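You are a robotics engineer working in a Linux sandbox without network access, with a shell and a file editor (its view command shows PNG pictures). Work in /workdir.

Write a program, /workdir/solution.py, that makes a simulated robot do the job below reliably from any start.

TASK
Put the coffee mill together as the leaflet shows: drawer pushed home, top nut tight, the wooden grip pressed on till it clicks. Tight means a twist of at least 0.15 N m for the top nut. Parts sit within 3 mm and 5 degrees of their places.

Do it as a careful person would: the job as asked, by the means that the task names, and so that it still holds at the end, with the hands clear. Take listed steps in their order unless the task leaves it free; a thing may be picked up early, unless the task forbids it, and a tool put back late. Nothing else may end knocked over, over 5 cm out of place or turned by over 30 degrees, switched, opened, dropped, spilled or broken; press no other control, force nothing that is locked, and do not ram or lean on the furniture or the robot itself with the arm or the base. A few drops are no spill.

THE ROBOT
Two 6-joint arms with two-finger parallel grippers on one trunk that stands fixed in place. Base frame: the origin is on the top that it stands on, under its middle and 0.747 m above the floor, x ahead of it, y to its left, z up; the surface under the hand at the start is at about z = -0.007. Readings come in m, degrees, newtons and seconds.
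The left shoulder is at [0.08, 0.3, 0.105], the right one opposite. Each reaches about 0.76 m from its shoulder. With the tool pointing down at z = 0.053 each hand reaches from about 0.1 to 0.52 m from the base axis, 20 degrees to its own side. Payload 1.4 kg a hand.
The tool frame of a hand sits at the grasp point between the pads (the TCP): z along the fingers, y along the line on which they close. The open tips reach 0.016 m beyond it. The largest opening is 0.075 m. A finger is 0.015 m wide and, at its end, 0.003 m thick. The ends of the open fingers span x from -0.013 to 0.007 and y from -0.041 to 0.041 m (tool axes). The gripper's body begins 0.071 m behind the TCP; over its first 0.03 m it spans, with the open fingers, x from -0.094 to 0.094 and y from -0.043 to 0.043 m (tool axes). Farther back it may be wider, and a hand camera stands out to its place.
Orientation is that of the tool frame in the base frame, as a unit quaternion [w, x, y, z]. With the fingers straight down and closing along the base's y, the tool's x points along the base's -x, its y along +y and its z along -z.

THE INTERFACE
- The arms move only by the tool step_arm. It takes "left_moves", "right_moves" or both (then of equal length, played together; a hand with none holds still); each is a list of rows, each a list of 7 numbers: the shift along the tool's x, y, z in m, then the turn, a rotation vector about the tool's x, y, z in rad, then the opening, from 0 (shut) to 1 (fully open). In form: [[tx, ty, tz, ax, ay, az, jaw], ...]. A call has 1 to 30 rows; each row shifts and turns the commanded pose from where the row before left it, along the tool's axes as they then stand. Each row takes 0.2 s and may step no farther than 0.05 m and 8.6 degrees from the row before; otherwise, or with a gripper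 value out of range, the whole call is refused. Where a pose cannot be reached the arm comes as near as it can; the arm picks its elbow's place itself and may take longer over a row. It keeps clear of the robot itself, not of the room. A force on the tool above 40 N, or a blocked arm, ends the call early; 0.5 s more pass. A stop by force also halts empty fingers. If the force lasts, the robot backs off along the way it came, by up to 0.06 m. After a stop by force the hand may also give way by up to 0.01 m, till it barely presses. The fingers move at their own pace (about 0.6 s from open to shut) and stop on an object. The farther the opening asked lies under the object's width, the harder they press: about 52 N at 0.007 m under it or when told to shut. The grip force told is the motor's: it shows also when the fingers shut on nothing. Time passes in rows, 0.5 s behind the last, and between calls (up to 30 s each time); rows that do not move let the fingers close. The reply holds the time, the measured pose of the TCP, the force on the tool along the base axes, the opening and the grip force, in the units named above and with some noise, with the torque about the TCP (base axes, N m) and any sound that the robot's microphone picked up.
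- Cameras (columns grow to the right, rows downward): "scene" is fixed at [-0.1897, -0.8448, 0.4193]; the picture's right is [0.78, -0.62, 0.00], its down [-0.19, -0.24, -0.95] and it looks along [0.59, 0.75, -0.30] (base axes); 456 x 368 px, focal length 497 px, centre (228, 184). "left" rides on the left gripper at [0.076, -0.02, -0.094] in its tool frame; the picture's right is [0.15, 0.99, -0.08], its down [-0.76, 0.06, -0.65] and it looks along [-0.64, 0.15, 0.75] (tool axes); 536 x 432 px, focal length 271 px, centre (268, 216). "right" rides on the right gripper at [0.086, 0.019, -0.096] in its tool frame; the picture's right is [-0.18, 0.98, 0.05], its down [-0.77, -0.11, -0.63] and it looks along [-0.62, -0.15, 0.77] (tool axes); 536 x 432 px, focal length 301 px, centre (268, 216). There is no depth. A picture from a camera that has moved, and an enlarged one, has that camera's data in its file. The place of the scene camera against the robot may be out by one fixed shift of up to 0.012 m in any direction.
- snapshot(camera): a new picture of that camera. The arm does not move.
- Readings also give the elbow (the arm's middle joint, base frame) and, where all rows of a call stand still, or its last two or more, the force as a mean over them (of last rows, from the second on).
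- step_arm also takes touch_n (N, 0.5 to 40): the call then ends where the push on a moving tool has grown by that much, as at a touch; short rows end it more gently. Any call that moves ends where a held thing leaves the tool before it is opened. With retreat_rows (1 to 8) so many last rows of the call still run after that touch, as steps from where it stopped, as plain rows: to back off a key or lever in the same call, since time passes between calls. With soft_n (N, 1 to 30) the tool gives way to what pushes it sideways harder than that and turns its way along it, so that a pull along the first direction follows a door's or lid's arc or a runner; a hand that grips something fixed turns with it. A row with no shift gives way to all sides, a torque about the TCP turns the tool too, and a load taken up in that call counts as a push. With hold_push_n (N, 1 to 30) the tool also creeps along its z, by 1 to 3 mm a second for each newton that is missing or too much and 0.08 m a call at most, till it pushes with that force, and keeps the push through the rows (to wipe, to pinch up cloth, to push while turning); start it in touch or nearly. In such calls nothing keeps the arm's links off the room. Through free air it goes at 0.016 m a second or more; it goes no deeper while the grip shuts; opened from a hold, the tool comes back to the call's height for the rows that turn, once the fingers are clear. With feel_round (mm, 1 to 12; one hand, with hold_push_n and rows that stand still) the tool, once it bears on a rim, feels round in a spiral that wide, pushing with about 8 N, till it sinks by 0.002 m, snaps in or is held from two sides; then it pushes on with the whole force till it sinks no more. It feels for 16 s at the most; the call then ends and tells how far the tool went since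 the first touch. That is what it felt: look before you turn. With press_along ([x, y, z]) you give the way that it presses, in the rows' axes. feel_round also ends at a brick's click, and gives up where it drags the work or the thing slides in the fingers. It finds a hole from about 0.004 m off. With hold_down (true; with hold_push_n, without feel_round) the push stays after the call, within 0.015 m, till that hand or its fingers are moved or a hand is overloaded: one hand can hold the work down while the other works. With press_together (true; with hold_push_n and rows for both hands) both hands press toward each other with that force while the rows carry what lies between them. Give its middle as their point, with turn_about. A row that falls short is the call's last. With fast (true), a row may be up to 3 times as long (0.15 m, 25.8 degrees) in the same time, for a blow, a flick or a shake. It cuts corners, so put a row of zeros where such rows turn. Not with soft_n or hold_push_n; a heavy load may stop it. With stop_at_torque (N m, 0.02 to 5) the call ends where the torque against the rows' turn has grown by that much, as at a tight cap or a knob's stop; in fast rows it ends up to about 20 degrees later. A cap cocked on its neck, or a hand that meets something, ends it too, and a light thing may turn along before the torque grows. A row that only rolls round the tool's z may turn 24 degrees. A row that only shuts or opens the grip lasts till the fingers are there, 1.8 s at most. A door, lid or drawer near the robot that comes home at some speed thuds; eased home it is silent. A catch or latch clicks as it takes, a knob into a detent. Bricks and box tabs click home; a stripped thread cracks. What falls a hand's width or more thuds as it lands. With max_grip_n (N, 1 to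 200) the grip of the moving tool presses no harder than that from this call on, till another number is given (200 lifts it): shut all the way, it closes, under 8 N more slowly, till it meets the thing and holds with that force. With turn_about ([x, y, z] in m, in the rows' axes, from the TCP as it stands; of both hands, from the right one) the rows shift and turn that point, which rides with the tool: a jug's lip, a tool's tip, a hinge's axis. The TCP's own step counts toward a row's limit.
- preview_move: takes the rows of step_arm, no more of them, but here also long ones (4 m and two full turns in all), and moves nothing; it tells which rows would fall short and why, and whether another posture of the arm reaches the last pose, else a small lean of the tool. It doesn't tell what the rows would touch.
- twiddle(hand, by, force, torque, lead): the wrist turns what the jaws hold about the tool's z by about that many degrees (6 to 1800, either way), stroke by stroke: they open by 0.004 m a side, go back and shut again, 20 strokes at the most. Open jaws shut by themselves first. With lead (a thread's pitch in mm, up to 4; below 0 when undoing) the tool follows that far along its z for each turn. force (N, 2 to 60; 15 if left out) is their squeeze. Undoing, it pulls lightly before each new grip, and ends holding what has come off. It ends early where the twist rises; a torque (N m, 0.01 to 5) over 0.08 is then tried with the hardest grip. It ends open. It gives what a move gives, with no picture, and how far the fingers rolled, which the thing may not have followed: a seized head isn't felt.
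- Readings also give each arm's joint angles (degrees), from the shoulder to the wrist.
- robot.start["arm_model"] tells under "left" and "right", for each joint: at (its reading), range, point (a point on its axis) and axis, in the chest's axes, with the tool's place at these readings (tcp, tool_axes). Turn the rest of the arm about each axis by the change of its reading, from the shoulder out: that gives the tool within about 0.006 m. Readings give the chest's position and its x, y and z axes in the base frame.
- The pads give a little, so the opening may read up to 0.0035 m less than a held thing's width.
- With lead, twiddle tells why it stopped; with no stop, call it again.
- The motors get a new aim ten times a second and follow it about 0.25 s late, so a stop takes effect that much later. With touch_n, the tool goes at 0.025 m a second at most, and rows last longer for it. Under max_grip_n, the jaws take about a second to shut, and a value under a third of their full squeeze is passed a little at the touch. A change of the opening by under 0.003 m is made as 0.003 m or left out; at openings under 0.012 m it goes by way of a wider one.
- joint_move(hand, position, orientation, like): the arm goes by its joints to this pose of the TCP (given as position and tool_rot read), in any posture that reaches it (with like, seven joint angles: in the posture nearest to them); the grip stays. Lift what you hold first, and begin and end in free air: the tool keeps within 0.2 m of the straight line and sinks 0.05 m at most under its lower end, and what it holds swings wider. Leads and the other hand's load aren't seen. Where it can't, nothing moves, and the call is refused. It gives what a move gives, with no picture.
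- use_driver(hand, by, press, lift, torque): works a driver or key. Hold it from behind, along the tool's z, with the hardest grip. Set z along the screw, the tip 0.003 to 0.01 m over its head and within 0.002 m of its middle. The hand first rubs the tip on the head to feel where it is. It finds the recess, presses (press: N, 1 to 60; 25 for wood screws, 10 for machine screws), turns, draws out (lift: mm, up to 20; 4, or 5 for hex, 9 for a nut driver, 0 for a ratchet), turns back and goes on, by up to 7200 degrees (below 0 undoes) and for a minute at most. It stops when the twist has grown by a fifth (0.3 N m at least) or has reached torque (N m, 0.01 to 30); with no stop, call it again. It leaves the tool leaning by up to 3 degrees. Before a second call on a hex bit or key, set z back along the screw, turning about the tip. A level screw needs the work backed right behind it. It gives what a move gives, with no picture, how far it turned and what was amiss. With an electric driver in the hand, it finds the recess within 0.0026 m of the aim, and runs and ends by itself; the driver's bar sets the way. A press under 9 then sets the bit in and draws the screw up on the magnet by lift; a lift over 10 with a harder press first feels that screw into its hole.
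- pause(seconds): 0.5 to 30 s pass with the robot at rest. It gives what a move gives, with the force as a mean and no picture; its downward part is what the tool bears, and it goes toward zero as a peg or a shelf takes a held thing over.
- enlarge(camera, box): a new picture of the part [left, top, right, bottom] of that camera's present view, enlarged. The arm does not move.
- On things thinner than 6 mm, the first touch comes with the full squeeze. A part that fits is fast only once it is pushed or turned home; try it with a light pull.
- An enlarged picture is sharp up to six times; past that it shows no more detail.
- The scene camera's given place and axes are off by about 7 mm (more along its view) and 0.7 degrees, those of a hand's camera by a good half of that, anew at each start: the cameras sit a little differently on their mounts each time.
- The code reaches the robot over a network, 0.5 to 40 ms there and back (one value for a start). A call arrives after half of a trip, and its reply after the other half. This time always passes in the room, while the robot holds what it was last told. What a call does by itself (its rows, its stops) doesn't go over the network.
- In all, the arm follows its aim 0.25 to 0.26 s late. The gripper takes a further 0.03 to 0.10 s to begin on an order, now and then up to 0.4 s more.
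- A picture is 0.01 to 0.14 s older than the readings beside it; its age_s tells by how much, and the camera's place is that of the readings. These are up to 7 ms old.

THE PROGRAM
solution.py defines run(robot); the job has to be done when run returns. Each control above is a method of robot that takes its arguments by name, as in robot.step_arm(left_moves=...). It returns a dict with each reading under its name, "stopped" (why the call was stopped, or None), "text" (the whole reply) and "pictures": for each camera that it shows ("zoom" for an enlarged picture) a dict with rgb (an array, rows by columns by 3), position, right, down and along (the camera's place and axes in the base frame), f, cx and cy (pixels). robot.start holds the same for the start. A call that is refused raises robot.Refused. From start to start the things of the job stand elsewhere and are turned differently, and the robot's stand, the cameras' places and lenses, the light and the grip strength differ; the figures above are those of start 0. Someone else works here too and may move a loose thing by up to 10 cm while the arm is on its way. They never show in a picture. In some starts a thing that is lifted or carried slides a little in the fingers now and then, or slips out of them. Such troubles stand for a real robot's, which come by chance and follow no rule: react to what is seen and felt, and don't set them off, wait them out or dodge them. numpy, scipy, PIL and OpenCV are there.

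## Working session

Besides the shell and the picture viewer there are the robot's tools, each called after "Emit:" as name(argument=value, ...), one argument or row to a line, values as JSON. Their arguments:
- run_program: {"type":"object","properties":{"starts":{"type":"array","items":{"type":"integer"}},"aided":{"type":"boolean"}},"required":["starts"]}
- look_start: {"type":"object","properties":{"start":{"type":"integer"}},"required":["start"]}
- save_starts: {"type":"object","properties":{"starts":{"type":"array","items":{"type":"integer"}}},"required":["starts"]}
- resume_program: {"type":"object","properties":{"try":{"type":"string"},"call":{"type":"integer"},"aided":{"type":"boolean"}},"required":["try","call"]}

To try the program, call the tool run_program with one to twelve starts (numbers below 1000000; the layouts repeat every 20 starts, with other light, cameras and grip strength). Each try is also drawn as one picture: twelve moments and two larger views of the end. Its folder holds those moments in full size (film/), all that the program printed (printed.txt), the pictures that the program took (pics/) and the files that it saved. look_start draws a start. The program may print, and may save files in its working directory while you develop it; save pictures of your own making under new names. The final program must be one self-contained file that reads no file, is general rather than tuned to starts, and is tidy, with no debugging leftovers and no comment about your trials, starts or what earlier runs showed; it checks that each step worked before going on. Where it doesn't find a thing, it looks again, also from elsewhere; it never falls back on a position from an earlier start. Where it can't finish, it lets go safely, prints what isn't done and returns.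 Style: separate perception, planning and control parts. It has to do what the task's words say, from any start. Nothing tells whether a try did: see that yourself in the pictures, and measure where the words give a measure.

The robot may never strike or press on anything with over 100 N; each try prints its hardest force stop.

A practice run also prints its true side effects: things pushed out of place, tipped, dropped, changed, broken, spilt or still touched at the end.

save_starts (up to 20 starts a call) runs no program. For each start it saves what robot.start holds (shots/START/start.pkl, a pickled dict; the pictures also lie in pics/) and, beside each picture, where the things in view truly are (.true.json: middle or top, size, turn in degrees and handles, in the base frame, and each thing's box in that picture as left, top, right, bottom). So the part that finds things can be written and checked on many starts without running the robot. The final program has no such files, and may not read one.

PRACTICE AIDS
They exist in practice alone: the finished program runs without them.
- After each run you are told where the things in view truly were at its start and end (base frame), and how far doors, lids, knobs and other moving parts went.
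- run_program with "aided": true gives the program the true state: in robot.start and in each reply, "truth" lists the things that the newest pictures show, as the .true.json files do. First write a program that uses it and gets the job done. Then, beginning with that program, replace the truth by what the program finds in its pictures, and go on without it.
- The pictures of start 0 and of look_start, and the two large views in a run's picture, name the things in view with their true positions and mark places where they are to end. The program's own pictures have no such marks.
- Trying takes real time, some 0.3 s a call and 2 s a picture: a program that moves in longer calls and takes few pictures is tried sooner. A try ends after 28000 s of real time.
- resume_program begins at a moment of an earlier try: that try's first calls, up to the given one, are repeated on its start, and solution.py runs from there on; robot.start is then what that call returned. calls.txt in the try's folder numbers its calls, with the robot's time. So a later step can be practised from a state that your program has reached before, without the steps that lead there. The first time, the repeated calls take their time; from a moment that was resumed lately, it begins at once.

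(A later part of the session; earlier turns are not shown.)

```bash
cd /workdir && wc -l src/*.py
```

```text
    24 src/00_head.py
   164 src/10_geometry.py
   191 src/20_solids.py
    46 src/21_shapes.py
    14 src/22_gripper.py
   231 src/30_calibration.py
   233 src/32_fit.py
   110 src/34_search.py
    88 src/36_room.py
   168 src/40_scene.py
   113 src/42_tracking.py
   238 src/48_grasps.py
   413 src/50_planning.py
   290 src/60_control.py
   282 src/64_handling.py
   349 src/70_job.py
  2954 total
```

```bash
cd /workdir && cat src/60_control.py
```

```text
# ---------------------------------------------------------------------------
# Control: moving soft, sticky joints
#
# A joint only moves once its aim is a dead band ahead of it, so every aim is
# led by that much in the sense in which the joint has to go. Slow aims make a
# joint stick and jump; small corrections are therefore given as short pulses.
# ---------------------------------------------------------------------------

DEAD_BAND = np.array([0.45, 0.4, 0.45, 0.6, 0.85, 0.6]) * DEG
DEAD_BAND_PER_LOAD = np.array([0, 0.09, 0.1, 0.5, 0.5, 0]) * DEG  # per N m of gravity torque
DROOP = np.array([0, -0.02, 0.05, 0.1, 0.55, 0]) * DEG  # per N m of gravity torque
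STIFFNESS = np.array([80.0, 80.0, 80.0, 15.0, 15.0, 15.0])  # N m per radian
ROW_SHIFT, ROW_TURN, ROWS_PER_CALL = 0.048, 8.3 * DEG, 30
PULSE_SCATTER = np.array([0.14, 0.18, 0.22, 0.12, 0.1, 0.1]) * DEG
SHOULDER = np.eye(6)[1]
FULL_SQUEEZE = 200  # N, more than the fingers have
STAND = shift([0, 0, 2 * MM]) @ turn(1, -1.1 * DEG)  # the base frame against the table, till that is measured


def read_pose(side, reply):
    pose = shift(reply[f"{side}_position"])
    pose[:3, :3] = Rotation.from_quat(np.roll(reply[f"{side}_tool_rot"], -1)).as_matrix()
    return pose


def read_joints(side, reply):
    """The joint readings, refined by the tool's pose, which is told more finely."""
    sense = -SIDES[side]
    told = (np.delete(reply[f"{side}_joint angles"], 2) - [0, 0, 0, 0, 90, 0]) * [sense, 1, 1, 1, sense, sense] * DEG
    tool = tool_pose(told)
    weights = np.repeat([9, 0.8], 3)
    miss = pose_error(tool, inverse(ARM_BASES[side]) @ read_pose(side, reply), tool[:3, 3]) * weights
    slopes = jacobian(told, tool[:3, 3]) * weights[:, None]
    return told + np.linalg.solve(slopes.T @ slopes + np.eye(6), slopes.T @ miss)


def told_camera_pose(picture):
    pose = shift(picture["position"])
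    axes = np.column_stack([picture[key] for key in ("right", "down", "along")])
    pose[:3, :3] = Rotation.from_matrix(axes).as_matrix()
    return pose


def paced(start, end, speed):
    """Joint angles, one set per row, that ease from start to end at a share of the top speed."""
    poses = tool_pose(np.linspace(start, end, 9))
    steps = np.array([to_twist(step) for step in inverse(poses[:-1]) @ poses[1:]])
    rows = 8 * max(norm(steps[:, :3], axis=1).max() / ROW_SHIFT, norm(steps[:, 3:], axis=1).max() / ROW_TURN)
    share = np.linspace(0, 1, int(1.5 * rows / speed) + 3)[1:, None]
    return start + (end - start) * share ** 2 * (3 - 2 * share)


class Arm:
    """What the program knows of one arm: where it is and what it was last told."""

    def __init__(self, side, start):
        self.side = side
        mount = inverse(read_pose(side, start)) @ told_camera_pose(start["pictures"][side])
        self.calibration = Calibration(side, STAND @ ARM_BASES[side], mount)
        self.read = self.aim = read_joints(side, start)
        self.rounding = np.eye(4)  # from the aim to the pose that the rows add up to
        self.anchored = False  # whether the aim is exactly known
        self.play = np.zeros(6)  # on which side of its backlash each joint rests
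        self.sense = np.zeros(6)  # on which side of its dead band each aim lies
        self.friction = np.ones(6)  # this arm's dead bands against the usual ones
        self.boost = np.full((2, 6), 0.6 * DEG)  # what a pulse needs beyond the dead band, down and up
        self.weight, self.force = 0.0, np.zeros(3)  # what the tool has to carry, and to push with
        self.gap = self.opening = start[f"{side}_grip_width"]
        self.load, self.hold = None, np.eye(4)  # the held body and its pose in the tool frame
        self.way = []  # the tool poses by which it has come in from free air

    @property
    def q(self):
        return self.calibration.joints(self.read, self.play)

    @property
    def tool(self):
        return self.pose_at(self.q)

    @property
    def shoulder(self):
        return self.calibration.base[:3, 3]

    @property
    def jaw(self):
        return float(np.clip(self.opening / FULL_GAP, 0, 1))

    def pose_at(self, q):
        return self.calibration.base @ tool_pose(q)

    def joints_at(self, pose):
        return joints_for(inverse(self.calibration.base) @ pose)

    def slopes(self, point):
        """How each joint moves a point that rides on the tool, and turns the tool."""
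        base = self.calibration.base
        return np.kron(np.eye(2), base[:3, :3]) @ jacobian(self.q, apply(inverse(base), point))

    def load_torques(self, q):
        return (self.force + self.weight * UP) @ jacobian(q, apply(tool_pose(q), PAD))[:3]

    def dead_band(self, q):
        return self.friction * (DEAD_BAND + DEAD_BAND_PER_LOAD * np.abs(gravity_torques(q) - self.load_torques(q)))

    def aim_for(self, q, sense):
        read = q - self.calibration.errors[:6]
        read += q - self.calibration.joints(read, np.where(sense, sense, self.play))
        return read + sense * self.dead_band(q) - DROOP * gravity_torques(q) + self.load_torques(q) / STIFFNESS

    def aims_along(self, path):
        """The aims that lead the joints along a path."""
        aims, self.sense = [], np.zeros(6)
        for before, q in itertools.pairwise([self.q, *path]):
            self.sense = np.clip(self.sense + (q - before) / (0.15 * DEG), -1, 1)
            aims.append(self.aim_for(q, self.sense))
        return aims

    def rows(self, aims):
        """Rows to a tenth of a millimetre, whose rounding errors don't add up."""
        rows, told = [], tool_pose(self.aim) @ self.rounding
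        for goal in tool_pose(np.array(aims)):
            twist = to_twist(inverse(told) @ goal)
            for pose in between(told, goal, 1 + int(max(norm(twist[:3]) / ROW_SHIFT, norm(twist[3:]) / ROW_TURN))):
                rows.append([*to_twist(inverse(told) @ pose).round(4).tolist(), self.jaw])
                told = told @ from_twist(rows[-1])
        self.aim, self.rounding = aims[-1], inverse(goal) @ told
        return rows

    def update(self, reply):
        read = read_joints(self.side, reply)
        change = (read - self.read) * (np.abs(read - self.read) > 0.08 * DEG)
        self.play = np.where(np.abs(change) > 2 * DEG, self.sense, np.clip(self.play + change / BACKLASH, -1, 1))
        self.read, self.gap = read, reply[f"{self.side}_grip_width"]
        if self.load is not None:
            self.load.pose = self.tool @ self.hold

    def unload(self):
        self.load, self.hold, self.weight = None, np.eye(4), 0.0

    def learn(self):
        """After a move through free air, corrects the dead bands by where the joints came to rest."""
        band, lag = self.dead_band(self.q), self.aim - self.aim_for(self.q, self.sense)
        dbg("learn", self.side[0], lag / DEG, self.sense, self.friction * 10, "w %.1f" % np.linalg.lstsq((jacobian(self.q, apply(tool_pose(self.q), PAD))[2] / STIFFNESS * (abs(self.sense) == 1))[:, None], lag, rcond=None)[0][0], level=4)  #DBG
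        surprise = np.clip(self.sense * lag / band, -0.5, 0.5) * (np.abs(self.sense) == 1)
        self.friction = np.clip(self.friction * (1 + 0.1 * surprise), 0.6, 1.7)


class Rig:
    """The robot's two arms and hand cameras."""

    def __init__(self, robot):
        self.robot = robot
        self.arms = [Arm(side, robot.start) for side in SIDES]
        self.reply = robot.start
        self.clicks = 0  # how many the microphone has picked up

    def send(self, aims, **options):
        """Plays one list of joint aims per arm; all motions come down to this."""
        rows = {arm: arm.rows(some) for arm, some in aims.items()}
        count = max(map(len, rows.values()))
        for arm, some in rows.items():
            some += [[0.0] * 6 + [arm.jaw]] * (count - len(some))
        for first in range(0, count, ROWS_PER_CALL):
            moves = {f"{arm.side}_moves": some[first:first + ROWS_PER_CALL] for arm, some in rows.items()}
            self.reply = self.robot.step_arm(**moves, **options)
            self.clicks += len(re.findall(r"heard:.*(snap|click)", self.reply["text"]))
            stopped = self.reply["stopped"] or "short by" in self.reply["text"] and "stopped short"
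            if stopped:
                break
        for arm in self.arms:
            arm.update(self.reply)
        if stopped:
            for arm in self.arms:
                arm.aim, arm.anchored = arm.read, False
            raise (Slip if "held thing" in stopped else Trouble)(f"an arm was {stopped}")

    def anchor(self, arm):
        """Sends an arm in free air to where it is, so that its aim is known: at the start, and after a stop."""
        pose = ARM_BASES[arm.side] @ tool_pose(arm.read)
        quaternion = np.roll(Rotation.from_matrix(pose[:3, :3]).as_quat(), 1)
        with contextlib.suppress(self.robot.Refused):
            self.reply = self.robot.joint_move(hand=arm.side, position=pose[:3, 3].tolist(), orientation=quaternion.tolist(),
                                               like=list(self.reply[f"{arm.side}_joint angles"]))
            arm.aim, arm.rounding, arm.anchored = arm.read, np.eye(4), True
            arm.update(self.reply)
        dbg("anchor", arm.side, arm.anchored)  #DBG

    def drive(self, paths, **options):
        if not all(np.all((path > JOINT_MIN - 3 * DEG) & (path < JOINT_MAX + 3 * DEG)) for path in paths.values()):
            raise Trouble("a pose is out of reach")
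        self.send({arm: arm.aims_along(path) for arm, path in paths.items()}, **options)
        dbg_state(self, paths)  #DBG

    def travel(self, routes, speed=0.9):
        """Takes one arm or both through free air, by way of some joint waypoints."""
        self.drive({arm: np.vstack([paced(a, b, speed) for a, b in itertools.pairwise([arm.q, *route])])
                    for arm, route in routes.items()})
        for arm, route in routes.items():
            arm.learn() if arm.anchored else self.anchor(arm)
            if norm(arm.tool[:3, 3] - arm.pose_at(route[-1])[:3, 3]) > 0.03:
                raise Trouble(f"the {arm.side} arm didn't get where it was sent")

    def slide(self, arm, pose, step=6 * MM):
        """Moves the tool straight to a pose, by so much a row; what it holds turns about its own origin."""
        twist = to_twist(inverse(arm.tool) @ pose)
        count = 1 + int(max(norm(twist[:3]), 0.08 * norm(twist[3:])) / step)
        self.drive({arm: arm.joints_at(between(arm.tool @ arm.hold, pose @ arm.hold, count) @ inverse(arm.hold))})

    def withdraw(self, arm):
        """Backs the tool out alongside the way by which it came in."""
        while len(arm.way) > 1:
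            (outer, inner), arm.way = arm.way[-2:], arm.way[:-1]
            leg = unit(outer[:3, 3] - inner[:3, 3])
            left = (outer - arm.tool)[:3, 3] @ leg
            askew = to_twist(inverse(inner) @ arm.tool)
            goal = outer @ from_twist(askew * 25 * DEG / max(norm(askew[3:]), 25 * DEG))
            goal[:3, 3] = arm.tool[:3, 3] + left * leg
            if left > 0:
                self.slide(arm, goal, 9 * MM)

    def pulse(self, arm, nudge):
        """Kicks some joints on by a little, and learns how hard a kick each one needs."""
        before, arm.sense = arm.q, np.sign(nudge)
        side = (nudge > 0).astype(int), np.arange(6)
        peak = arm.aim_for(before + nudge, arm.sense) + arm.sense * arm.boost[side] + 0.3 * nudge
        self.send({arm: [peak, arm.aim_for(before + nudge, np.zeros(6))]})
        short = (before + nudge - arm.q) * arm.sense
        dbg("pulse", nudge / DEG * 10, (arm.q - before) / DEG * 10, arm.boost[side] / DEG * 10, level=4)  #DBG
        gain = np.where(short > 0.7 * np.abs(nudge), 0.22 * DEG, np.clip(0.5 * short, -0.25 * DEG, 0.15 * DEG))
        arm.boost[side] = np.clip(arm.boost[side] + gain, -0.2 * DEG, 1.5 * DEG)

    def trim(self, arm, pose, point, tolerance, tries=12, on_arc=False):
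        """Nudges as few joints as will do, till a point on the tool and its turn are within tolerance.

        With `on_arc`, the arc on which the shoulder swings that point counts as the vertical.
        """
        rider = apply(inverse(pose), point)
        for count in range(tries):
            here = apply(arm.tool, rider)
            slopes, measure = arm.slopes(here), np.eye(6)
            if on_arc:
                measure[:2, 2] = -slopes[:2, 1] / slopes[2, 1]
            miss = measure @ pose_error(arm.tool, pose, here) / tolerance
            slopes = measure @ slopes / tolerance[:, None]
            dbg("trim", count, miss * tolerance / [MM, MM, MM, DEG, DEG, DEG], level=2)  #DBG
            if np.abs(miss).max() < 1:
                return True
            choices = []
            for chosen in list(itertools.product((0, 1), repeat=6))[1:]:
                nudge = np.linalg.lstsq(slopes * chosen, miss, rcond=1e-6)[0] * chosen
                choices.append((norm(miss - slopes @ nudge) ** 2 + norm(slopes * chosen * PULSE_SCATTER) ** 2, nudge))
            nudge = min(choices, key=lambda choice: choice[0])[1]
            if np.abs(nudge).max() > 1.5 * DEG:
                self.drive({arm: np.linspace(arm.q, arm.q + nudge, 3)[1:]})
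            else:
                self.pulse(arm, nudge)
        return False

    def relax(self, *arms):
        """Takes the aims back to where the arms are, so that they push on nothing."""
        for arm in arms:
            arm.force = np.zeros(3)
        self.drive({arm: np.array([arm.q] * 2) for arm in arms})

    def set_gap(self, arm, opening, squeeze=FULL_SQUEEZE):
        arm.opening = opening
        self.drive({arm: np.array([arm.q] * (3 if opening else 6))}, max_grip_n=squeeze)

    def twist(self, arm):
        """The torque that works against a clockwise turn about the vertical, with the joints' friction."""
        return self.reply[f"{arm.side}_wrist_torque"][2]

    def view(self, arm, picture=None):
        return View(picture or self.robot.start["pictures"][arm.side], arm.calibration, arm.read, arm.play, arm.gap)

    def sees(self, arm, points):
        whole = self.view(arm)
        pixels, depth = whole.project(np.array([points]))
        return np.mean((sample(whole.open_area(), pixels) == 255) & (depth > 0) & (depth < 0.5)) > 0.4

    def look(self, arm, points=None):
        """A picture from a hand's camera; with points, an enlarged one of just those."""
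        if points is None:
            return self.view(arm, self.robot.snapshot(camera=arm.side)["pictures"][arm.side])
        whole = self.view(arm)
        pixels = np.clip(whole.project(points)[0], 0, whole.size)
        half = whole.size * np.clip((np.ptp(pixels, axis=0) / whole.size).max() * 1.1 + 0.06, 1 / 6, 1) / 2
        middle = np.clip((pixels.min(0) + pixels.max(0)) / 2, half, whole.size - half)
        box = np.r_[middle - half, middle + half].round().astype(int).tolist()
        return self.view(arm, self.robot.enlarge(camera=arm.side, box=box)["pictures"]["zoom"])
```

```bash
cd /workdir && cat src/64_handling.py
```

```text
# ---------------------------------------------------------------------------
# Control: looking for parts, taking them and letting them go
# ---------------------------------------------------------------------------

SURVEY = np.array([
    [0, 0, 80, 75, 0, 0], [40, -25, 100, 80, 15, 80], [35, -25, 110, 80, -50, 100], [5, -10, 105, 75, -40, 105],
    [5, -30, 115, 75, -60, 100], [-50, -20, 65, 80, -30, 105], [-65, -20, 110, 75, -60, 75], [-25, -10, 95, 45, 0, 0],
    [60, -15, 95, 75, 10, -65], [50, -20, 75, 80, -5, -105], [45, -35, 110, 75, -5, -110], [55, -30, 105, 80, 20, -90],
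    [40, -10, 95, 75, 40, -95], [50, 15, 70, 75, 45, -105], [40, -5, 45, 75, 60, -105], [-5, 10, 75, 80, 50, -100],
    [-5, -15, 90, 80, 60, -100], [-20, -35, 110, 75, 50, -100], [-25, -25, 100, 80, 15, -105],
    [15, -35, 120, 80, 30, -105], [50, -35, 125, 65, 60, -90], [45, 0, 100, 40, 50, -100]]) * DEG
PARKED = np.array([5, -25, 90, 78, 0, 0]) * DEG


def mirrored(arm, q):
    """The left arm's joint angles, or their mirror image for the right arm."""
    sign = SIDES[arm.side]
    return q * [sign, 1, 1, 1, sign, sign]


class Handler:
    """Moves the arms about the scene, and keeps the scene up to date."""

    def __init__(self, robot):
        self.rig, self.scene = Rig(robot), Scene()
        self.arms, self.parts = self.rig.arms, self.scene.parts
        self.planner = Planner(self.scene, self.arms)
        self.doubted = set()  # the parts that a glance has missed during this step, rightly or not

    def free_arms(self):
        return [arm for arm in self.arms if arm.load is None]

    def held_parts(self):
        return [self.scene.name_of(arm.load) for arm in self.arms if arm.load is not None]

    def loose_parts(self):
        """The parts that rest on the table by themselves."""
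        return [name for name, body in self.parts.items() if body not in self.scene.stack
                and name not in self.held_parts() and body.skin()[:, 2].min() < 4 * MM]

    # Getting about

    def leave(self, arm):
        """Backs an arm out into free air. Empty fingers then shut as it sets off, unless something is between them."""
        self.rig.withdraw(arm)
        if arm.load is None and nearest(self.parts.values(), finger_balls(arm, arm.q, 0)) > 2 * MM:
            arm.opening = 0

    def go(self, arm, q, opening=0):
        """Takes an arm to a posture, and there opens its empty fingers; the other arm makes way if it has to."""
        self.leave(arm)
        other = self.planner.other(arm)
        if apart(cover(arm, q, opening), cover(other, other.q, other.gap)) < 8 * MM:
            self.park(other)
        try:
            route = self.planner.route(arm, q)
        except Trouble:
            self.park(other)
            route = self.planner.route(arm, q, 8 * MM)
        self.rig.travel({arm: route})
        if arm.load is None and opening != arm.opening:
            self.rig.set_gap(arm, opening)

    def park(self, arm):
        self.leave(arm)
        self.rig.travel({arm: self.planner.route(arm, mirrored(arm, PARKED))})

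    def enter(self, arm, way, opening=0):
        """Takes an arm to the beginning of a way in, which it will also leave by."""
        self.go(arm, arm.joints_at(way[0]), opening)
        arm.way = way

    def watch(self, arm, tools, points, elevation=25 * DEG):
        """Takes the other arm clear of this arm's way through some tool poses, to see the points from another side."""
        helper, q = self.planner.other(arm), arm.joints_at(tools)
        swept = cover(arm, np.vstack([np.linspace(q[0], q[1], 6), q[2:]]), FULL_GAP)
        own = unit((tools[-1] @ arm.calibration.mount)[:3, 3] - tools[-1, :3, 3])
        blockers = [*self.scene.stack, *gripper_bodies(tools[-1], 0.03)]
        self.go(helper, self.planner.viewpoint(helper, points, 0.27, elevation, lambda ways: -4 * (ways @ own) ** 2,
                                               blockers, swept))

    # Looking

    def survey(self):
        """Looks the table over with both hands' cameras, calibrates the arms, and finds the parts and all else."""
        rig, scene = self.rig, self.scene
        views = [rig.look(arm) for arm in self.arms]
        rig.travel({arm: [arm.joints_at(lifted(arm.tool, 0.035) @ turn(1, -4 * DEG))] for arm in self.arms})
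        for count, q in enumerate(SURVEY):
            for arm in self.arms:
                arm.opening = FULL_GAP * (count < 2)
            rig.travel({arm: [mirrored(arm, q)] for arm in self.arms})
            views += [rig.look(arm) for arm in self.arms]
        points = calibrate(views)
        scene.lost = set(LOOKS)
        scene.search_lost(EdgeVolume(views, WORK_AREA))
        if len(scene.parts) < 3:
            raise Trouble("the mill's parts aren't on the table")
        points = apply(scene.level(views, [arm.calibration for arm in self.arms]), points)
        scene.room = Room(views, points, list(self.parts.values()))

    def find_lost(self):
        """Looks for the lost parts: where they may have dropped in, around where they were, and all over the table."""
        scene = self.scene
        for look in (self.look_in_seat, self.look_around, self.look_everywhere):
            for name in LOOKS:
                if name in scene.lost and (name in self.parts or look == self.look_everywhere):
                    look(name)
        scene.room.admit(self.parts.values())

    def look_in_seat(self, name):
        body = self.parts[name]
        for seat in seats_for(name, self.parts):
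            last_seen, body.pose = body.pose, seat
            if refit_fallen(self.scene, name, self.close_up(all_round(body), 0.24, 35 * DEG)):
                self.scene.lost.discard(name)
                self.scene.stack += [body] * in_place(name, self.parts)
                return
            body.pose = last_seen

    def look_around(self, name):
        spot, views = self.parts[name].middle() * [1, 1, 0.3], []
        for arm in self.arms:
            self.park(arm)
        for arm in self.free_arms():
            for way in apply(turn(2, heading(arm.shoulder - spot) + np.array([-1.4, 0, 1.4])), [1, 0, 0]):
                self.go(arm, self.planner.viewpoint(arm, [spot], 0.33, 55 * DEG, lambda ways: 5 * ways @ way, floor=0.16))
                views.append(self.rig.look(arm))
            self.park(arm)
        self.pick_out(EdgeVolume(views, spot[:2] + [[-0.2], [0.2]]))

    def look_everywhere(self, name):
        self.pick_out(self.overview())
        if name in self.scene.lost:
            raise Trouble(f"can't find the {name}")

    def review(self):
        """Looks whether the loose parts are still where they were, and notes where those are that have gone."""
        scene, volume = self.scene, self.overview()
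        for name in self.loose_parts():
            before = [(thing, thing.pose) for thing in (*self.parts.values(), *volume.views)]
            views = nearest_views(volume.views, self.parts[name].middle(), 6)
            if len(views) > 1 and not refit_standing(scene, name, views):
                scene.lose(name)
            restore(before)
        self.pick_out(volume)
        scene.lost.clear()

    def overview(self):
        views = []
        for arm in self.free_arms():
            postures = mirrored(arm, SURVEY)
            for q in postures[self.planner.clearance(arm, postures, 0) > 25 * MM]:
                self.go(arm, q)
                views.append(self.rig.look(arm))
            self.park(arm)
        return EdgeVolume(views, WORK_AREA)

    def pick_out(self, volume):
        """Searches some pictures for the lost parts, and takes a closer look at each find."""
        dbg_mark(self, volume)  #DBG
        for name in self.scene.search_lost(volume):
            views = self.close_up(self.parts[name].corners(1.5), 0.3, 50 * DEG, floor=0.16)
            if not refit_standing(self.scene, name, views, 0.1):
                self.scene.lose(name)

    def close_up(self, points, distance, elevation, floor=0.06):
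        for arm in self.free_arms():
            self.go(arm, self.planner.viewpoint(arm, points, distance, elevation, None, self.scene.stack, floor=floor))
        return self.views(self.free_arms()[0], points)

    def views(self, arm, points):
        """Close pictures of some points from this arm's camera, and from the other one if it sees them."""
        other = self.planner.other(arm)
        views = [self.rig.look(a, points) for a in (arm, other) if a is arm or self.rig.sees(a, points)]
        for view, onlooker in zip(views, (other, arm)):
            view.others = gripper_bodies(onlooker.tool, onlooker.gap)
        return views

    def glance(self):
        """Looks whether the loose parts that are in plain view are still where they were."""
        for arm in self.arms:
            view, other = self.rig.look(arm), self.planner.other(arm)
            view.others = gripper_bodies(other.tool, other.gap)
            for name in sorted(set(self.loose_parts()) - self.doubted):
                sight_line = as_balls(np.linspace(view.pose[:3, 3], self.parts[name].middle(), 20))
                if apart(sight_line, arm_balls(other, other.q)) > 0 and is_gone(self.scene, name, view):
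                    self.doubted.add(name)
                    raise self.scene.lose(name)

    def confirm(self, arm, name):
        """Checks that a part on the table is still where it was, and refines its pose."""
        body = self.parts[name]
        before = body.skin()
        if not refit_standing(self.scene, name, self.views(arm, np.vstack([b.corners() for b in self.scene.group(name)]))):
            raise self.scene.lose(name)
        if norm(body.skin() - before, axis=1).max() > 8 * MM:
            raise Trouble(f"the {name} has shifted")

    def sight(self, arm, focus=()):
        """Refines how the held part sits in the hand and, with points to focus on there, where the mill is."""
        name = self.scene.name_of(arm.load)
        views = self.views(arm, np.vstack([arm.load.corners(), *focus]))
        seen = refit_held(self.scene, name, apply(arm.tool, PAD), views, len(focus) > 0)
        arm.hold = inverse(arm.tool) @ arm.load.pose
        if not seen:
            raise Trouble(f"the {name} doesn't show in the hand as it should")

    # Taking and letting go

    def take(self, name, transfer):
        rig, arm, body = self.rig, transfer.arm, self.parts[name]
        dbg("take", name, arm.side, transfer.cost, arm.joints_at(np.concatenate([[body.pose], transfer.stations[[0, -1]]]) @ transfer.grasp).ravel() / DEG)  #DBG
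        tool = body.pose @ transfer.grasp
        height = hover_height(body, tool)
        self.enter(arm, lifted(tool, np.array([height, 0])), opening_for(transfer.width))
        self.confirm(arm, name)
        self.glance()
        tool = lifted(body.pose @ transfer.grasp, height - 5 * MM)
        rig.trim(arm, tool, apply(tool, PAD), spread(2, 4, 2, 2))
        rig.slide(arm, lifted(body.pose @ transfer.grasp, 3 * MM))
        self.confirm(arm, name)
        self.close_on(arm, name, body.pose @ transfer.grasp, transfer.width)
        arm.weight = WEIGHTS.get(name, 0.0)
        rig.withdraw(arm)
        self.sight(arm)

    def close_on(self, arm, name, tool, width):
        pad = apply(tool, PAD)
        self.rig.trim(arm, tool, pad, spread(1.2, 1.2, 1, 1))
        self.rig.set_gap(arm, 0)
        dbg("gap", arm.gap / MM, width / MM)  #DBG
        if not max(width - 4.5 * MM, 1 * MM) < arm.gap < width + 3 * MM:
            raise Trouble(f"the fingers missed the {name}")
        arm.load, arm.hold = self.parts[name], inverse(arm.tool) @ self.parts[name].pose
        arm.hold[1, 3] -= apply(inverse(arm.tool), pad)[1]

    def fetch(self, name, transfer, focus, elevation=25 * DEG):
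        """Brings a part to the first station of its transfer, while the other camera watches some points."""
        arm, body = transfer.arm, self.parts[name]
        self.watch(arm, np.concatenate([[body.pose], transfer.stations]) @ transfer.grasp, focus, elevation)
        if self.rig.sees(self.planner.other(arm), self.parts["mill"].corners()) and arm.load is not self.parts["mill"]:
            self.confirm(self.planner.other(arm), "mill")
        if arm.load is None:
            self.take(name, transfer)
        self.enter(arm, transfer.stations @ inverse(arm.hold))

    def bring(self, arm, pose, point, tolerance, tries=12, on_arc=False):
        """Trims the held part to a pose; the tolerance holds at a point (mm) of the part."""
        return self.rig.trim(arm, pose @ inverse(arm.hold), arm.load.at(pose).point(point), tolerance, tries, on_arc)

    def release(self, arm):
        arm.weight = 0.0
        self.rig.relax(arm)
        arm.unload()
        self.rig.set_gap(arm, opening_for(arm.gap - 4 * MM))

    def carry(self, name, transfer):
        """Moves a part to another place on the table."""
        arm, body, place = transfer.arm, self.parts[name], transfer.stations[-1]
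        self.fetch(name, transfer, body.at(place).corners(), 40 * DEG)
        self.sight(arm)
        self.rig.slide(arm, lifted(place, 9 * MM) @ inverse(arm.hold))
        self.bring(arm, lifted(place, 7 * MM), (0, 0, 0), spread(3, 3, 1.5, 2))
        self.rig.slide(arm, lifted(place, -3 * MM) @ inverse(arm.hold), 3 * MM)
        self.release(arm)
        body.pose = settled(body.at(aligned(body.pose, place[:3, 2])))
        if not lying(body):
            self.scene.fallen.discard(name)
        self.rig.withdraw(arm)
        self.confirm(arm, name)

    def recover(self):
        """Brings the arms back into free air after something went wrong, and notes what they have lost."""
        for arm in self.arms:
            self.rig.relax(arm)
            if arm.load is not None and arm.gap < 1 * MM:
                self.scene.lose(self.scene.name_of(arm.load))
                arm.unload()
            if arm.load is None and arm.gap > arm.opening + 2 * MM:
                self.release(arm)
            self.rig.withdraw(arm)
```

```bash
cd /workdir && cat src/70_job.py
```

```text
# ---------------------------------------------------------------------------
# The job
# ---------------------------------------------------------------------------

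ATTEMPTS = 9
EASY_ENOUGH = 4.0  # a transfer that costs more is worth setting the part down somewhere better first
DRAWER_ENTRY = [(100.5, 3.3), (96, 3.3), (94, 0), (91, 1)]  # out and up (mm): against the lintel, onto the sill, in
DRAWER_BALANCE = 38.5  # mm; a drawer that is let go farther out tips down
YAW_SEARCH = {"ring": 4 * DEG, "crank": 12 * DEG}  # how far to turn a keyed part that doesn't drop in
LET_GO = {name: (2.6, 6.5) for name in SEATED} | {  # from how high (mm) a part is left to drop home: at first, and at last
    "ring": (5, 6), "nut": (2, 2.5)}
SNUG, TIGHT = 0.13, 0.37  # N m
TIGHT_ENOUGH = 0.26  # N m; where the fingers slip on the nut, stroke after stroke, before it feels tight
HUB_TOP = (0, 0, 11.2)  # mm, on the crank
NUT_WIDTH, NUT_TRAVEL, NUT_DROP = 23 * MM, 7 * MM, 0.27 * MM  # the drop is that of one stroke


class Assembly(Handler):
    """The leaflet's steps. Each one raises Trouble unless it has seen or felt that it worked."""

    def steps(self):
        mounting = {name: (f"put the {name} on", self.mount, name) for name in SEATED}
        return [("put the drawer in", self.insert_drawer), ("push the drawer home", self.push_drawer),
                *list(mounting.values())[:-1], ("tighten the nut", self.tighten_nut), mounting["grip"],
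                ("press the grip till it clicks", self.press_grip), ("check that the drawer is home", self.push_drawer)]

    def attempt(self, title, step, *arguments):
        self.doubted.clear()
        for count in range(ATTEMPTS):
            dbg_mark(self, title)  #DBG
            try:
                self.planner.whim = 0.5 * max(count - 1, 0)
                if count:
                    self.recover()
                if self.scene.lost:
                    self.find_lost()
                if count in (3, 6):
                    self.review()
                return step(*arguments)
            except Trouble as trouble:
                print(f"To {title}: {trouble}.")
                dbg("TROUBLE", trouble)  #DBG
        raise Trouble(f"it didn't work in {ATTEMPTS} attempts")

    def finish(self):
        """Sets down whatever is held and takes both hands away."""
        with contextlib.suppress(Trouble):
            self.recover()
            for name in self.held_parts():
                site = aligned(settled(self.parts["mill"]), UP)
                self.carry(name, planned(self.planner.mill_move(site) if name == "mill" else self.planner.aside(name, site)))
        for arm in self.arms * 2:
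            with contextlib.suppress(Trouble):
                self.park(arm)

    # Making room

    def make_room(self):
        """Brings the mill to where both arms can work on it, and moves the parts that are in the way there."""
        fixed = {"holder", "shaft"}
        for _ in range(10):
            site, in_way = self.planner.site(fixed)
            held = self.held_parts()
            name = [*held, *in_way, "mill"][0]
            if name != "mill":
                move = self.planner.aside(name, site)
                self.carry(name, move) if move else fixed.add(name)
            elif held or not np.allclose(site, self.parts["mill"].pose):
                self.carry(name, planned(self.planner.mill_move(site)))
            else:
                return

    def plan_fitting(self, name):
        """The transfer to a part's place; if that is awkward, the part is first set down where it is easier."""
        for _ in range(3):
            transfer = self.planner.fitting(name)
            if transfer and (transfer.cost < EASY_ENOUGH or len(self.scene.group(name)) > 1):
                return transfer
            move = self.planner.aside(name, self.parts["mill"].pose)
            if move is None or transfer and transfer.cost < move.cost:
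                return planned(transfer)
            self.carry(name, move)
        return planned(self.planner.fitting(name))

    # The drawer

    def drawer_out(self):
        return drawer_out(self.parts["mill"], self.parts["drawer"].pose)

    def front(self):
        return self.parts["mill"].point([(x, -56, z) for x in (-45, 0, 45) for z in (15, 60)])

    def insert_drawer(self):
        rig, mill, drawer = self.rig, self.parts["mill"], self.parts["drawer"]
        if drawer in self.scene.stack:
            return
        if "drawer" not in self.held_parts():
            self.make_room()
        transfer = self.plan_fitting("drawer")
        arm = transfer.arm
        self.fetch("drawer", transfer, self.front())
        self.sight(arm, mill.corners())
        rig.slide(arm, drawer_pose(mill, 108, 3) @ inverse(arm.hold))
        for entry in [[(104, 3.5)]] + [DRAWER_ENTRY] * 4:
            self.sight(arm, self.front())
            dbg("out", self.drawer_out(), dbg_true("drawer"))  #DBG
            if self.drawer_out() < DRAWER_LENGTH - 2:
                break
            for out, up in entry:
                self.bring(arm, drawer_pose(mill, out, up), (0, DRAWER_LENGTH, 16), spread(1, 0.7, 1, 1), 12 if out > 100 else 2)
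        for out in (70, 34, 30):
            rig.slide(arm, drawer_pose(mill, out, 1.5) @ inverse(arm.hold), 4 * MM)
            self.sight(arm, self.front())
            dbg("out", self.drawer_out(), out, dbg_true("drawer"))  #DBG
            if self.drawer_out() > out + 10:
                raise Trouble("the drawer is stuck")
            if self.drawer_out() < DRAWER_BALANCE:
                break
        self.release(arm)
        self.scene.stack.append(drawer)

    def push_drawer(self):
        mill, drawer = self.parts["mill"], self.parts["drawer"]
        self.insert_drawer()
        for force in (1.5, 3, 5, None):
            push = planned(self.planner.push())
            arm, helper = push.arm, self.planner.other(push.arm)
            self.rig.withdraw(arm)
            self.watch(arm, push.stations, self.front())
            self.inspect(helper, "drawer")
            dbg("out", self.drawer_out(), dbg_true("drawer"))  #DBG
            if self.drawer_out() < 1.2:
                return
            if force is None:
                raise Trouble("the drawer doesn't go home")
            self.enter(arm, push.stations, push.width)
            self.inspect(arm, "drawer")
            way = drawer_pose(mill, [self.drawer_out() + 8, 0, -2], [misplacement("drawer", self.parts)[1] / MM, 0, 0]) @ push.grasp
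            self.rig.slide(arm, way[0])
            self.rig.trim(arm, way[0], way[0, :3, 3], spread(1.2, 2, 2, 2))
            self.rig.slide(arm, way[1], 3 * MM)
            arm.force = force * mill.pose[:3, 1]
            self.rig.slide(arm, way[2], 1 * MM)
            self.rig.relax(arm)
            drawer.pose = drawer_pose(mill, 0)

    # The parts on the shaft

    def inspect(self, arm, name, **scan):
        """Refines the pose of a part on the mill."""
        body = self.parts[name]
        if not refit_mounted(self.scene, name, self.views(arm, body.corners(1.3)), **scan):
            raise self.scene.lose(name)

    def mount(self, name):
        body, mill = self.parts[name], self.parts["mill"]
        if body in self.scene.stack:
            return
        if name == "crank":
            self.find_flats()
        if name == "grip":
            self.find_crank()
        transfer = self.plan_fitting(name)
        arm, yaw = transfer.arm, yaw_on(mill, transfer.stations[-1])
        self.fetch(name, transfer, self.around_gate(name))
        for station in transfer.stations[1:-1]:
            self.rig.slide(arm, station @ inverse(arm.hold))
        self.seat(arm, name, yaw)
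        self.release(arm)
        self.inspect(arm, name)
        dbg("placed", name, np.array(misplacement(name, self.parts)) / [MM, MM, DEG], dbg_true(name))  #DBG
        if not in_place(name, self.parts):
            raise Trouble(f"the {name} doesn't sit right")
        self.scene.stack.append(body)

    def around_gate(self, name):
        top = self.parts["mill"].point((0, 0, SEAT_TOP + 15)) if GATES[name][1] == "mill" else self.parts[GATES[name][1]].point(GATES[name][2])
        reach = 0.04 if GATES[name][1] == "mill" else 0.02
        return top + np.array(list(itertools.product((-reach, reach), (-reach, reach), (-0.02, 0.005))))

    def seat(self, arm, name, yaw):
        """Lowers the held part till it is seen to rest in its place."""
        for count, offset in enumerate((0, 0, 1, -1, 2, -2) if name in YAW_SEARCH else (0, 0, 0, 0)):
            turned = yaw + offset * YAW_SEARCH.get(name, 0)
            if self.over_gate(name) > -2 * MM:
                self.thread(arm, name, turned)
            else:
                higher = lifted(place_for(name, self.parts, turned), misplacement(name, self.parts)[1] + 3 * MM)
                self.rig.slide(arm, higher @ inverse(arm.hold), 3 * MM)
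                self.bring(arm, higher, (0, 0, GATES[name][0]), spread(0.6, 1.5, 0.8, 1.5))
            if self.over_gate(name) < -2 * MM:
                self.sink(arm, name, turned)
            self.sight(arm, self.around_gate(name))
            self.rig.relax(arm)
            dbg("seat", name, np.array(misplacement(name, self.parts)) / [MM, MM, DEG], dbg_true(name))  #DBG
            if misplacement(name, self.parts)[1] < np.interp(count, (0, 2), LET_GO[name]) * MM:
                return
        raise Trouble(f"the {name} doesn't go down")

    def over_gate(self, name):
        return (self.parts[name].pose - gate_for(name, self.parts, 0))[2, 3]

    def thread(self, arm, name, yaw):
        """Lines the held part up just over its gate, and swings it through with the shoulder alone."""
        body, mouth = arm.load, (0, 0, GATES[name][0])
        for height in (42 * MM, 7 * MM) if name == "shaft" and self.over_gate(name) > 0.04 else (7 * MM,):
            self.sight(arm, self.around_gate(name))
            pose = lifted(gate_for(name, self.parts, yaw), height)
            if norm(pose[:3, 3] - body.pose[:3, 3]) > 6 * MM:
                self.rig.slide(arm, pose @ inverse(arm.hold))
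            self.bring(arm, pose, mouth, spread(1.5, 2.5, 1, 1))
        self.sight(arm, self.around_gate(name))
        arc = arm.slopes(body.point(mouth))[:3, 1]
        self.bring(arm, shift(arc / arc[2] * 2.5 * MM) @ gate_for(name, self.parts, yaw), mouth, spread(0.45, 1.5, 0.8, 1), on_arc=True)
        self.rig.drive({arm: np.linspace(arm.q, arm.q - SHOULDER * (self.over_gate(name) + 6 * MM) / arc[2], 5)[1:]})
        dbg("gate", (body.pose - gate_for(name, self.parts, yaw))[:3, 3] / MM, dbg_true(name))  #DBG

    def sink(self, arm, name, yaw):
        """Slides the held part down for as long as it goes, and leaves it lightly pressed."""
        place = place_for(name, self.parts, yaw)
        while True:
            before = misplacement(name, self.parts)[1]
            height = max(before - 16 * MM, -5 * MM)
            self.rig.slide(arm, lifted(place, height) @ inverse(arm.hold), 3 * MM)
            dbg("down", (arm.load.pose - place)[:3, 3] / MM)  #DBG
            if height < -4 * MM or before - misplacement(name, self.parts)[1] < 9 * MM:
                return

    def find_flats(self):
        """Finds how the hexagon at the top of the shaft is turned."""
        points = self.parts["shaft"].point(list(itertools.product((-12, 12), (-12, 12), (112, 142))))
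        if not refit_flats(self.scene, self.close_up(points, 0.17, 30 * DEG)):
            raise self.scene.lose("mill")
        dbg("flats", yaw_on(self.parts["mill"], self.parts["shaft"].pose) / DEG % 60, dbg_true("shaft"))  #DBG

    # The nut and the grip

    def find_crank(self):
        if not refit_crank(self.scene, self.close_up(all_round(self.parts["crank"]), 0.24, 35 * DEG)):
            raise self.scene.lose("crank")
        dbg("crank", yaw_on(self.parts["mill"], self.parts["crank"].pose) / DEG, dbg_true("crank"))  #DBG

    def tighten_nut(self):
        """One hand stands in the crank's way; the other turns the nut, stroke by stroke, till its twist is high."""
        self.mount("nut")
        self.find_crank()
        rig, nut, work = self.rig, self.parts["nut"], planned(self.planner.nut_work())
        arm, helper = work.arm, self.planner.other(work.arm)
        self.enter(helper, work.post)
        rig.slide(helper, work.post[1])
        self.enter(arm, work.way, opening_for(NUT_WIDTH))
        self.inspect(arm, "nut")
        rig.slide(arm, nut_tools(nut, work.yaw, work.pitch))
        friction, twists = self.stroke(work, 0), [0] * 6
        while min(twists[-2:]) < TIGHT and min(twists[-6:]) < TIGHT_ENOUGH:
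            if len(twists) > 50:
                raise Trouble("the nut doesn't get tight")
            firm = twists[-1] > SNUG or misplacement("nut", self.parts)[1] < 1.2 * MM - NUT_TRAVEL
            twists.append(self.stroke(work, FULL_SQUEEZE if firm else 15, friction))
            if twists[-1] < TIGHT_ENOUGH:
                nut.pose = lifted(nut.pose, -NUT_DROP)
            if len(twists) == 8:
                refit_crank(self.scene, self.views(arm, all_round(self.parts["crank"])))
            if len(twists) % 4 == 0 or firm:
                refit_mounted(self.scene, "nut", self.views(arm, nut.corners(1.6)))
            dbg("stroke", len(twists) - 6, twists[-1], np.array(misplacement("nut", self.parts)) / [MM, MM, DEG], dbg_true("nut"), friction)  #DBG
        for name in SPINDLE[:-1]:
            self.parts[name].pose = place_for(name, self.parts, yaw_on(self.parts["mill"], self.parts[name].pose))
        nut.pose = lifted(nut.pose, -NUT_TRAVEL)
        self.find_crank()
        self.inspect(arm, "nut")
        dbg("placed", "nut", np.array(misplacement("nut", self.parts)) / [MM, MM, DEG], dbg_true("nut"))  #DBG
        dbg("TEXT", "nutgap %.1f" % ((nut.pose[2, 3] - self.parts["crank"].point(HUB_TOP)[2]) / MM))  #DBG
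        if nut.pose[2, 3] > self.parts["crank"].point(HUB_TOP)[2] + 2 * MM:
            raise Trouble("the nut is stuck before it is down")

    def stroke(self, work, squeeze, friction=0.0):
        """Turns the hand back, grips the nut, turns it and lets go; returns the twist beyond the wrist's friction.

        A light grip slips before the mill is dragged round, and with no grip it is the friction itself that is felt.
        """
        rig, arm, helper, nut = self.rig, work.arm, self.planner.other(work.arm), self.parts["nut"]
        tools = nut_tools(nut, work.yaw + STROKE, work.pitch)
        path = arm.joints_at(tools)
        rig.drive({arm: path[norm(path - arm.q, axis=1).argmin()::-1]})
        if squeeze:
            rig.trim(arm, tools[0], apply(tools[0], PAD), spread(1.2, 1.2, 1.5, 3), tries=6)
            rig.set_gap(arm, 0, squeeze)
            if abs(arm.gap - NUT_WIDTH * nut.scale) > 2.5 * MM:
                raise Trouble("the fingers missed the nut")
        twists = []
        with contextlib.suppress(Slip):
            for leg in np.linspace(path[:-1], path[1:], 4, axis=1) if squeeze == FULL_SQUEEZE else [path]:
                rig.drive({arm: np.vstack([leg[1:], leg[[-1, -1, -1]]]), helper: helper.joints_at(work.post[[1, 1]])})
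                twists.append(rig.twist(arm) - friction)
                if squeeze == FULL_SQUEEZE: dbg("hard", len(twists), twists[-1], rig.twist(helper), arm.gap / MM, dbg_true("nut"), dbg_true("crank"))  #DBG
                if twists[-1] > TIGHT:
                    break
                helper.force = max(twists[-1], 0) / POST_RADIUS * apply(turn(2, work.azimuth), [0, 1, 0])
                arm.force = -helper.force  # between them the hands bear the twist, so that the mill isn't shoved
        rig.relax(arm, helper)
        rig.set_gap(arm, opening_for(NUT_WIDTH))
        return max(twists, default=1.5 * SNUG)

    def press_grip(self):
        """Squeezes the grip and the crank's end together between the fingers, so that the mill bears nothing."""
        self.mount("grip")
        rig, clamp = self.rig, planned(self.planner.clamp())
        arm, crank = clamp.arm, self.parts["crank"]
        rig.withdraw(arm)
        self.watch(arm, clamp.stations, self.parts["grip"].corners())
        self.enter(arm, clamp.stations, FULL_GAP)
        self.inspect(arm, "grip")
        tool = crank.pose @ clamp.grasp
        rig.slide(arm, tool)
        rig.trim(arm, tool, apply(tool, PAD), spread(1.2, 1.2, 2, 2))
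        clicks = rig.clicks
        for squeeze in (10, 25, 45, FULL_SQUEEZE):
            rig.set_gap(arm, 0, squeeze)
            dbg("squeeze", squeeze, arm.gap / MM / crank.scale, rig.clicks)  #DBG
            if rig.clicks > clicks:
                break
        home = rig.clicks > clicks or 41.5 * MM < arm.gap / crank.scale < 43 * MM
        rig.set_gap(arm, FULL_GAP)
        rig.withdraw(arm)
        self.inspect(arm, "grip")
        if not home or not in_place("grip", self.parts):
            raise Trouble("the grip didn't click home")


def planned(plan):
    if plan is None:
        raise Trouble("neither arm can get at it")
    return plan


def run(robot):
    job = Assembly(robot)
    to_do = job.steps()
    try:
        job.survey()
        while to_do:
            job.attempt(*to_do[0])
            del to_do[0]
    except (Trouble, robot.Refused) as trouble:
        print(f"Giving up: {trouble}.")
    if job.scene.room is not None:
        job.finish()
    print("Not done: " + "; ".join(step[0] for step in to_do) + "." if to_do else "The mill is put together.")
```

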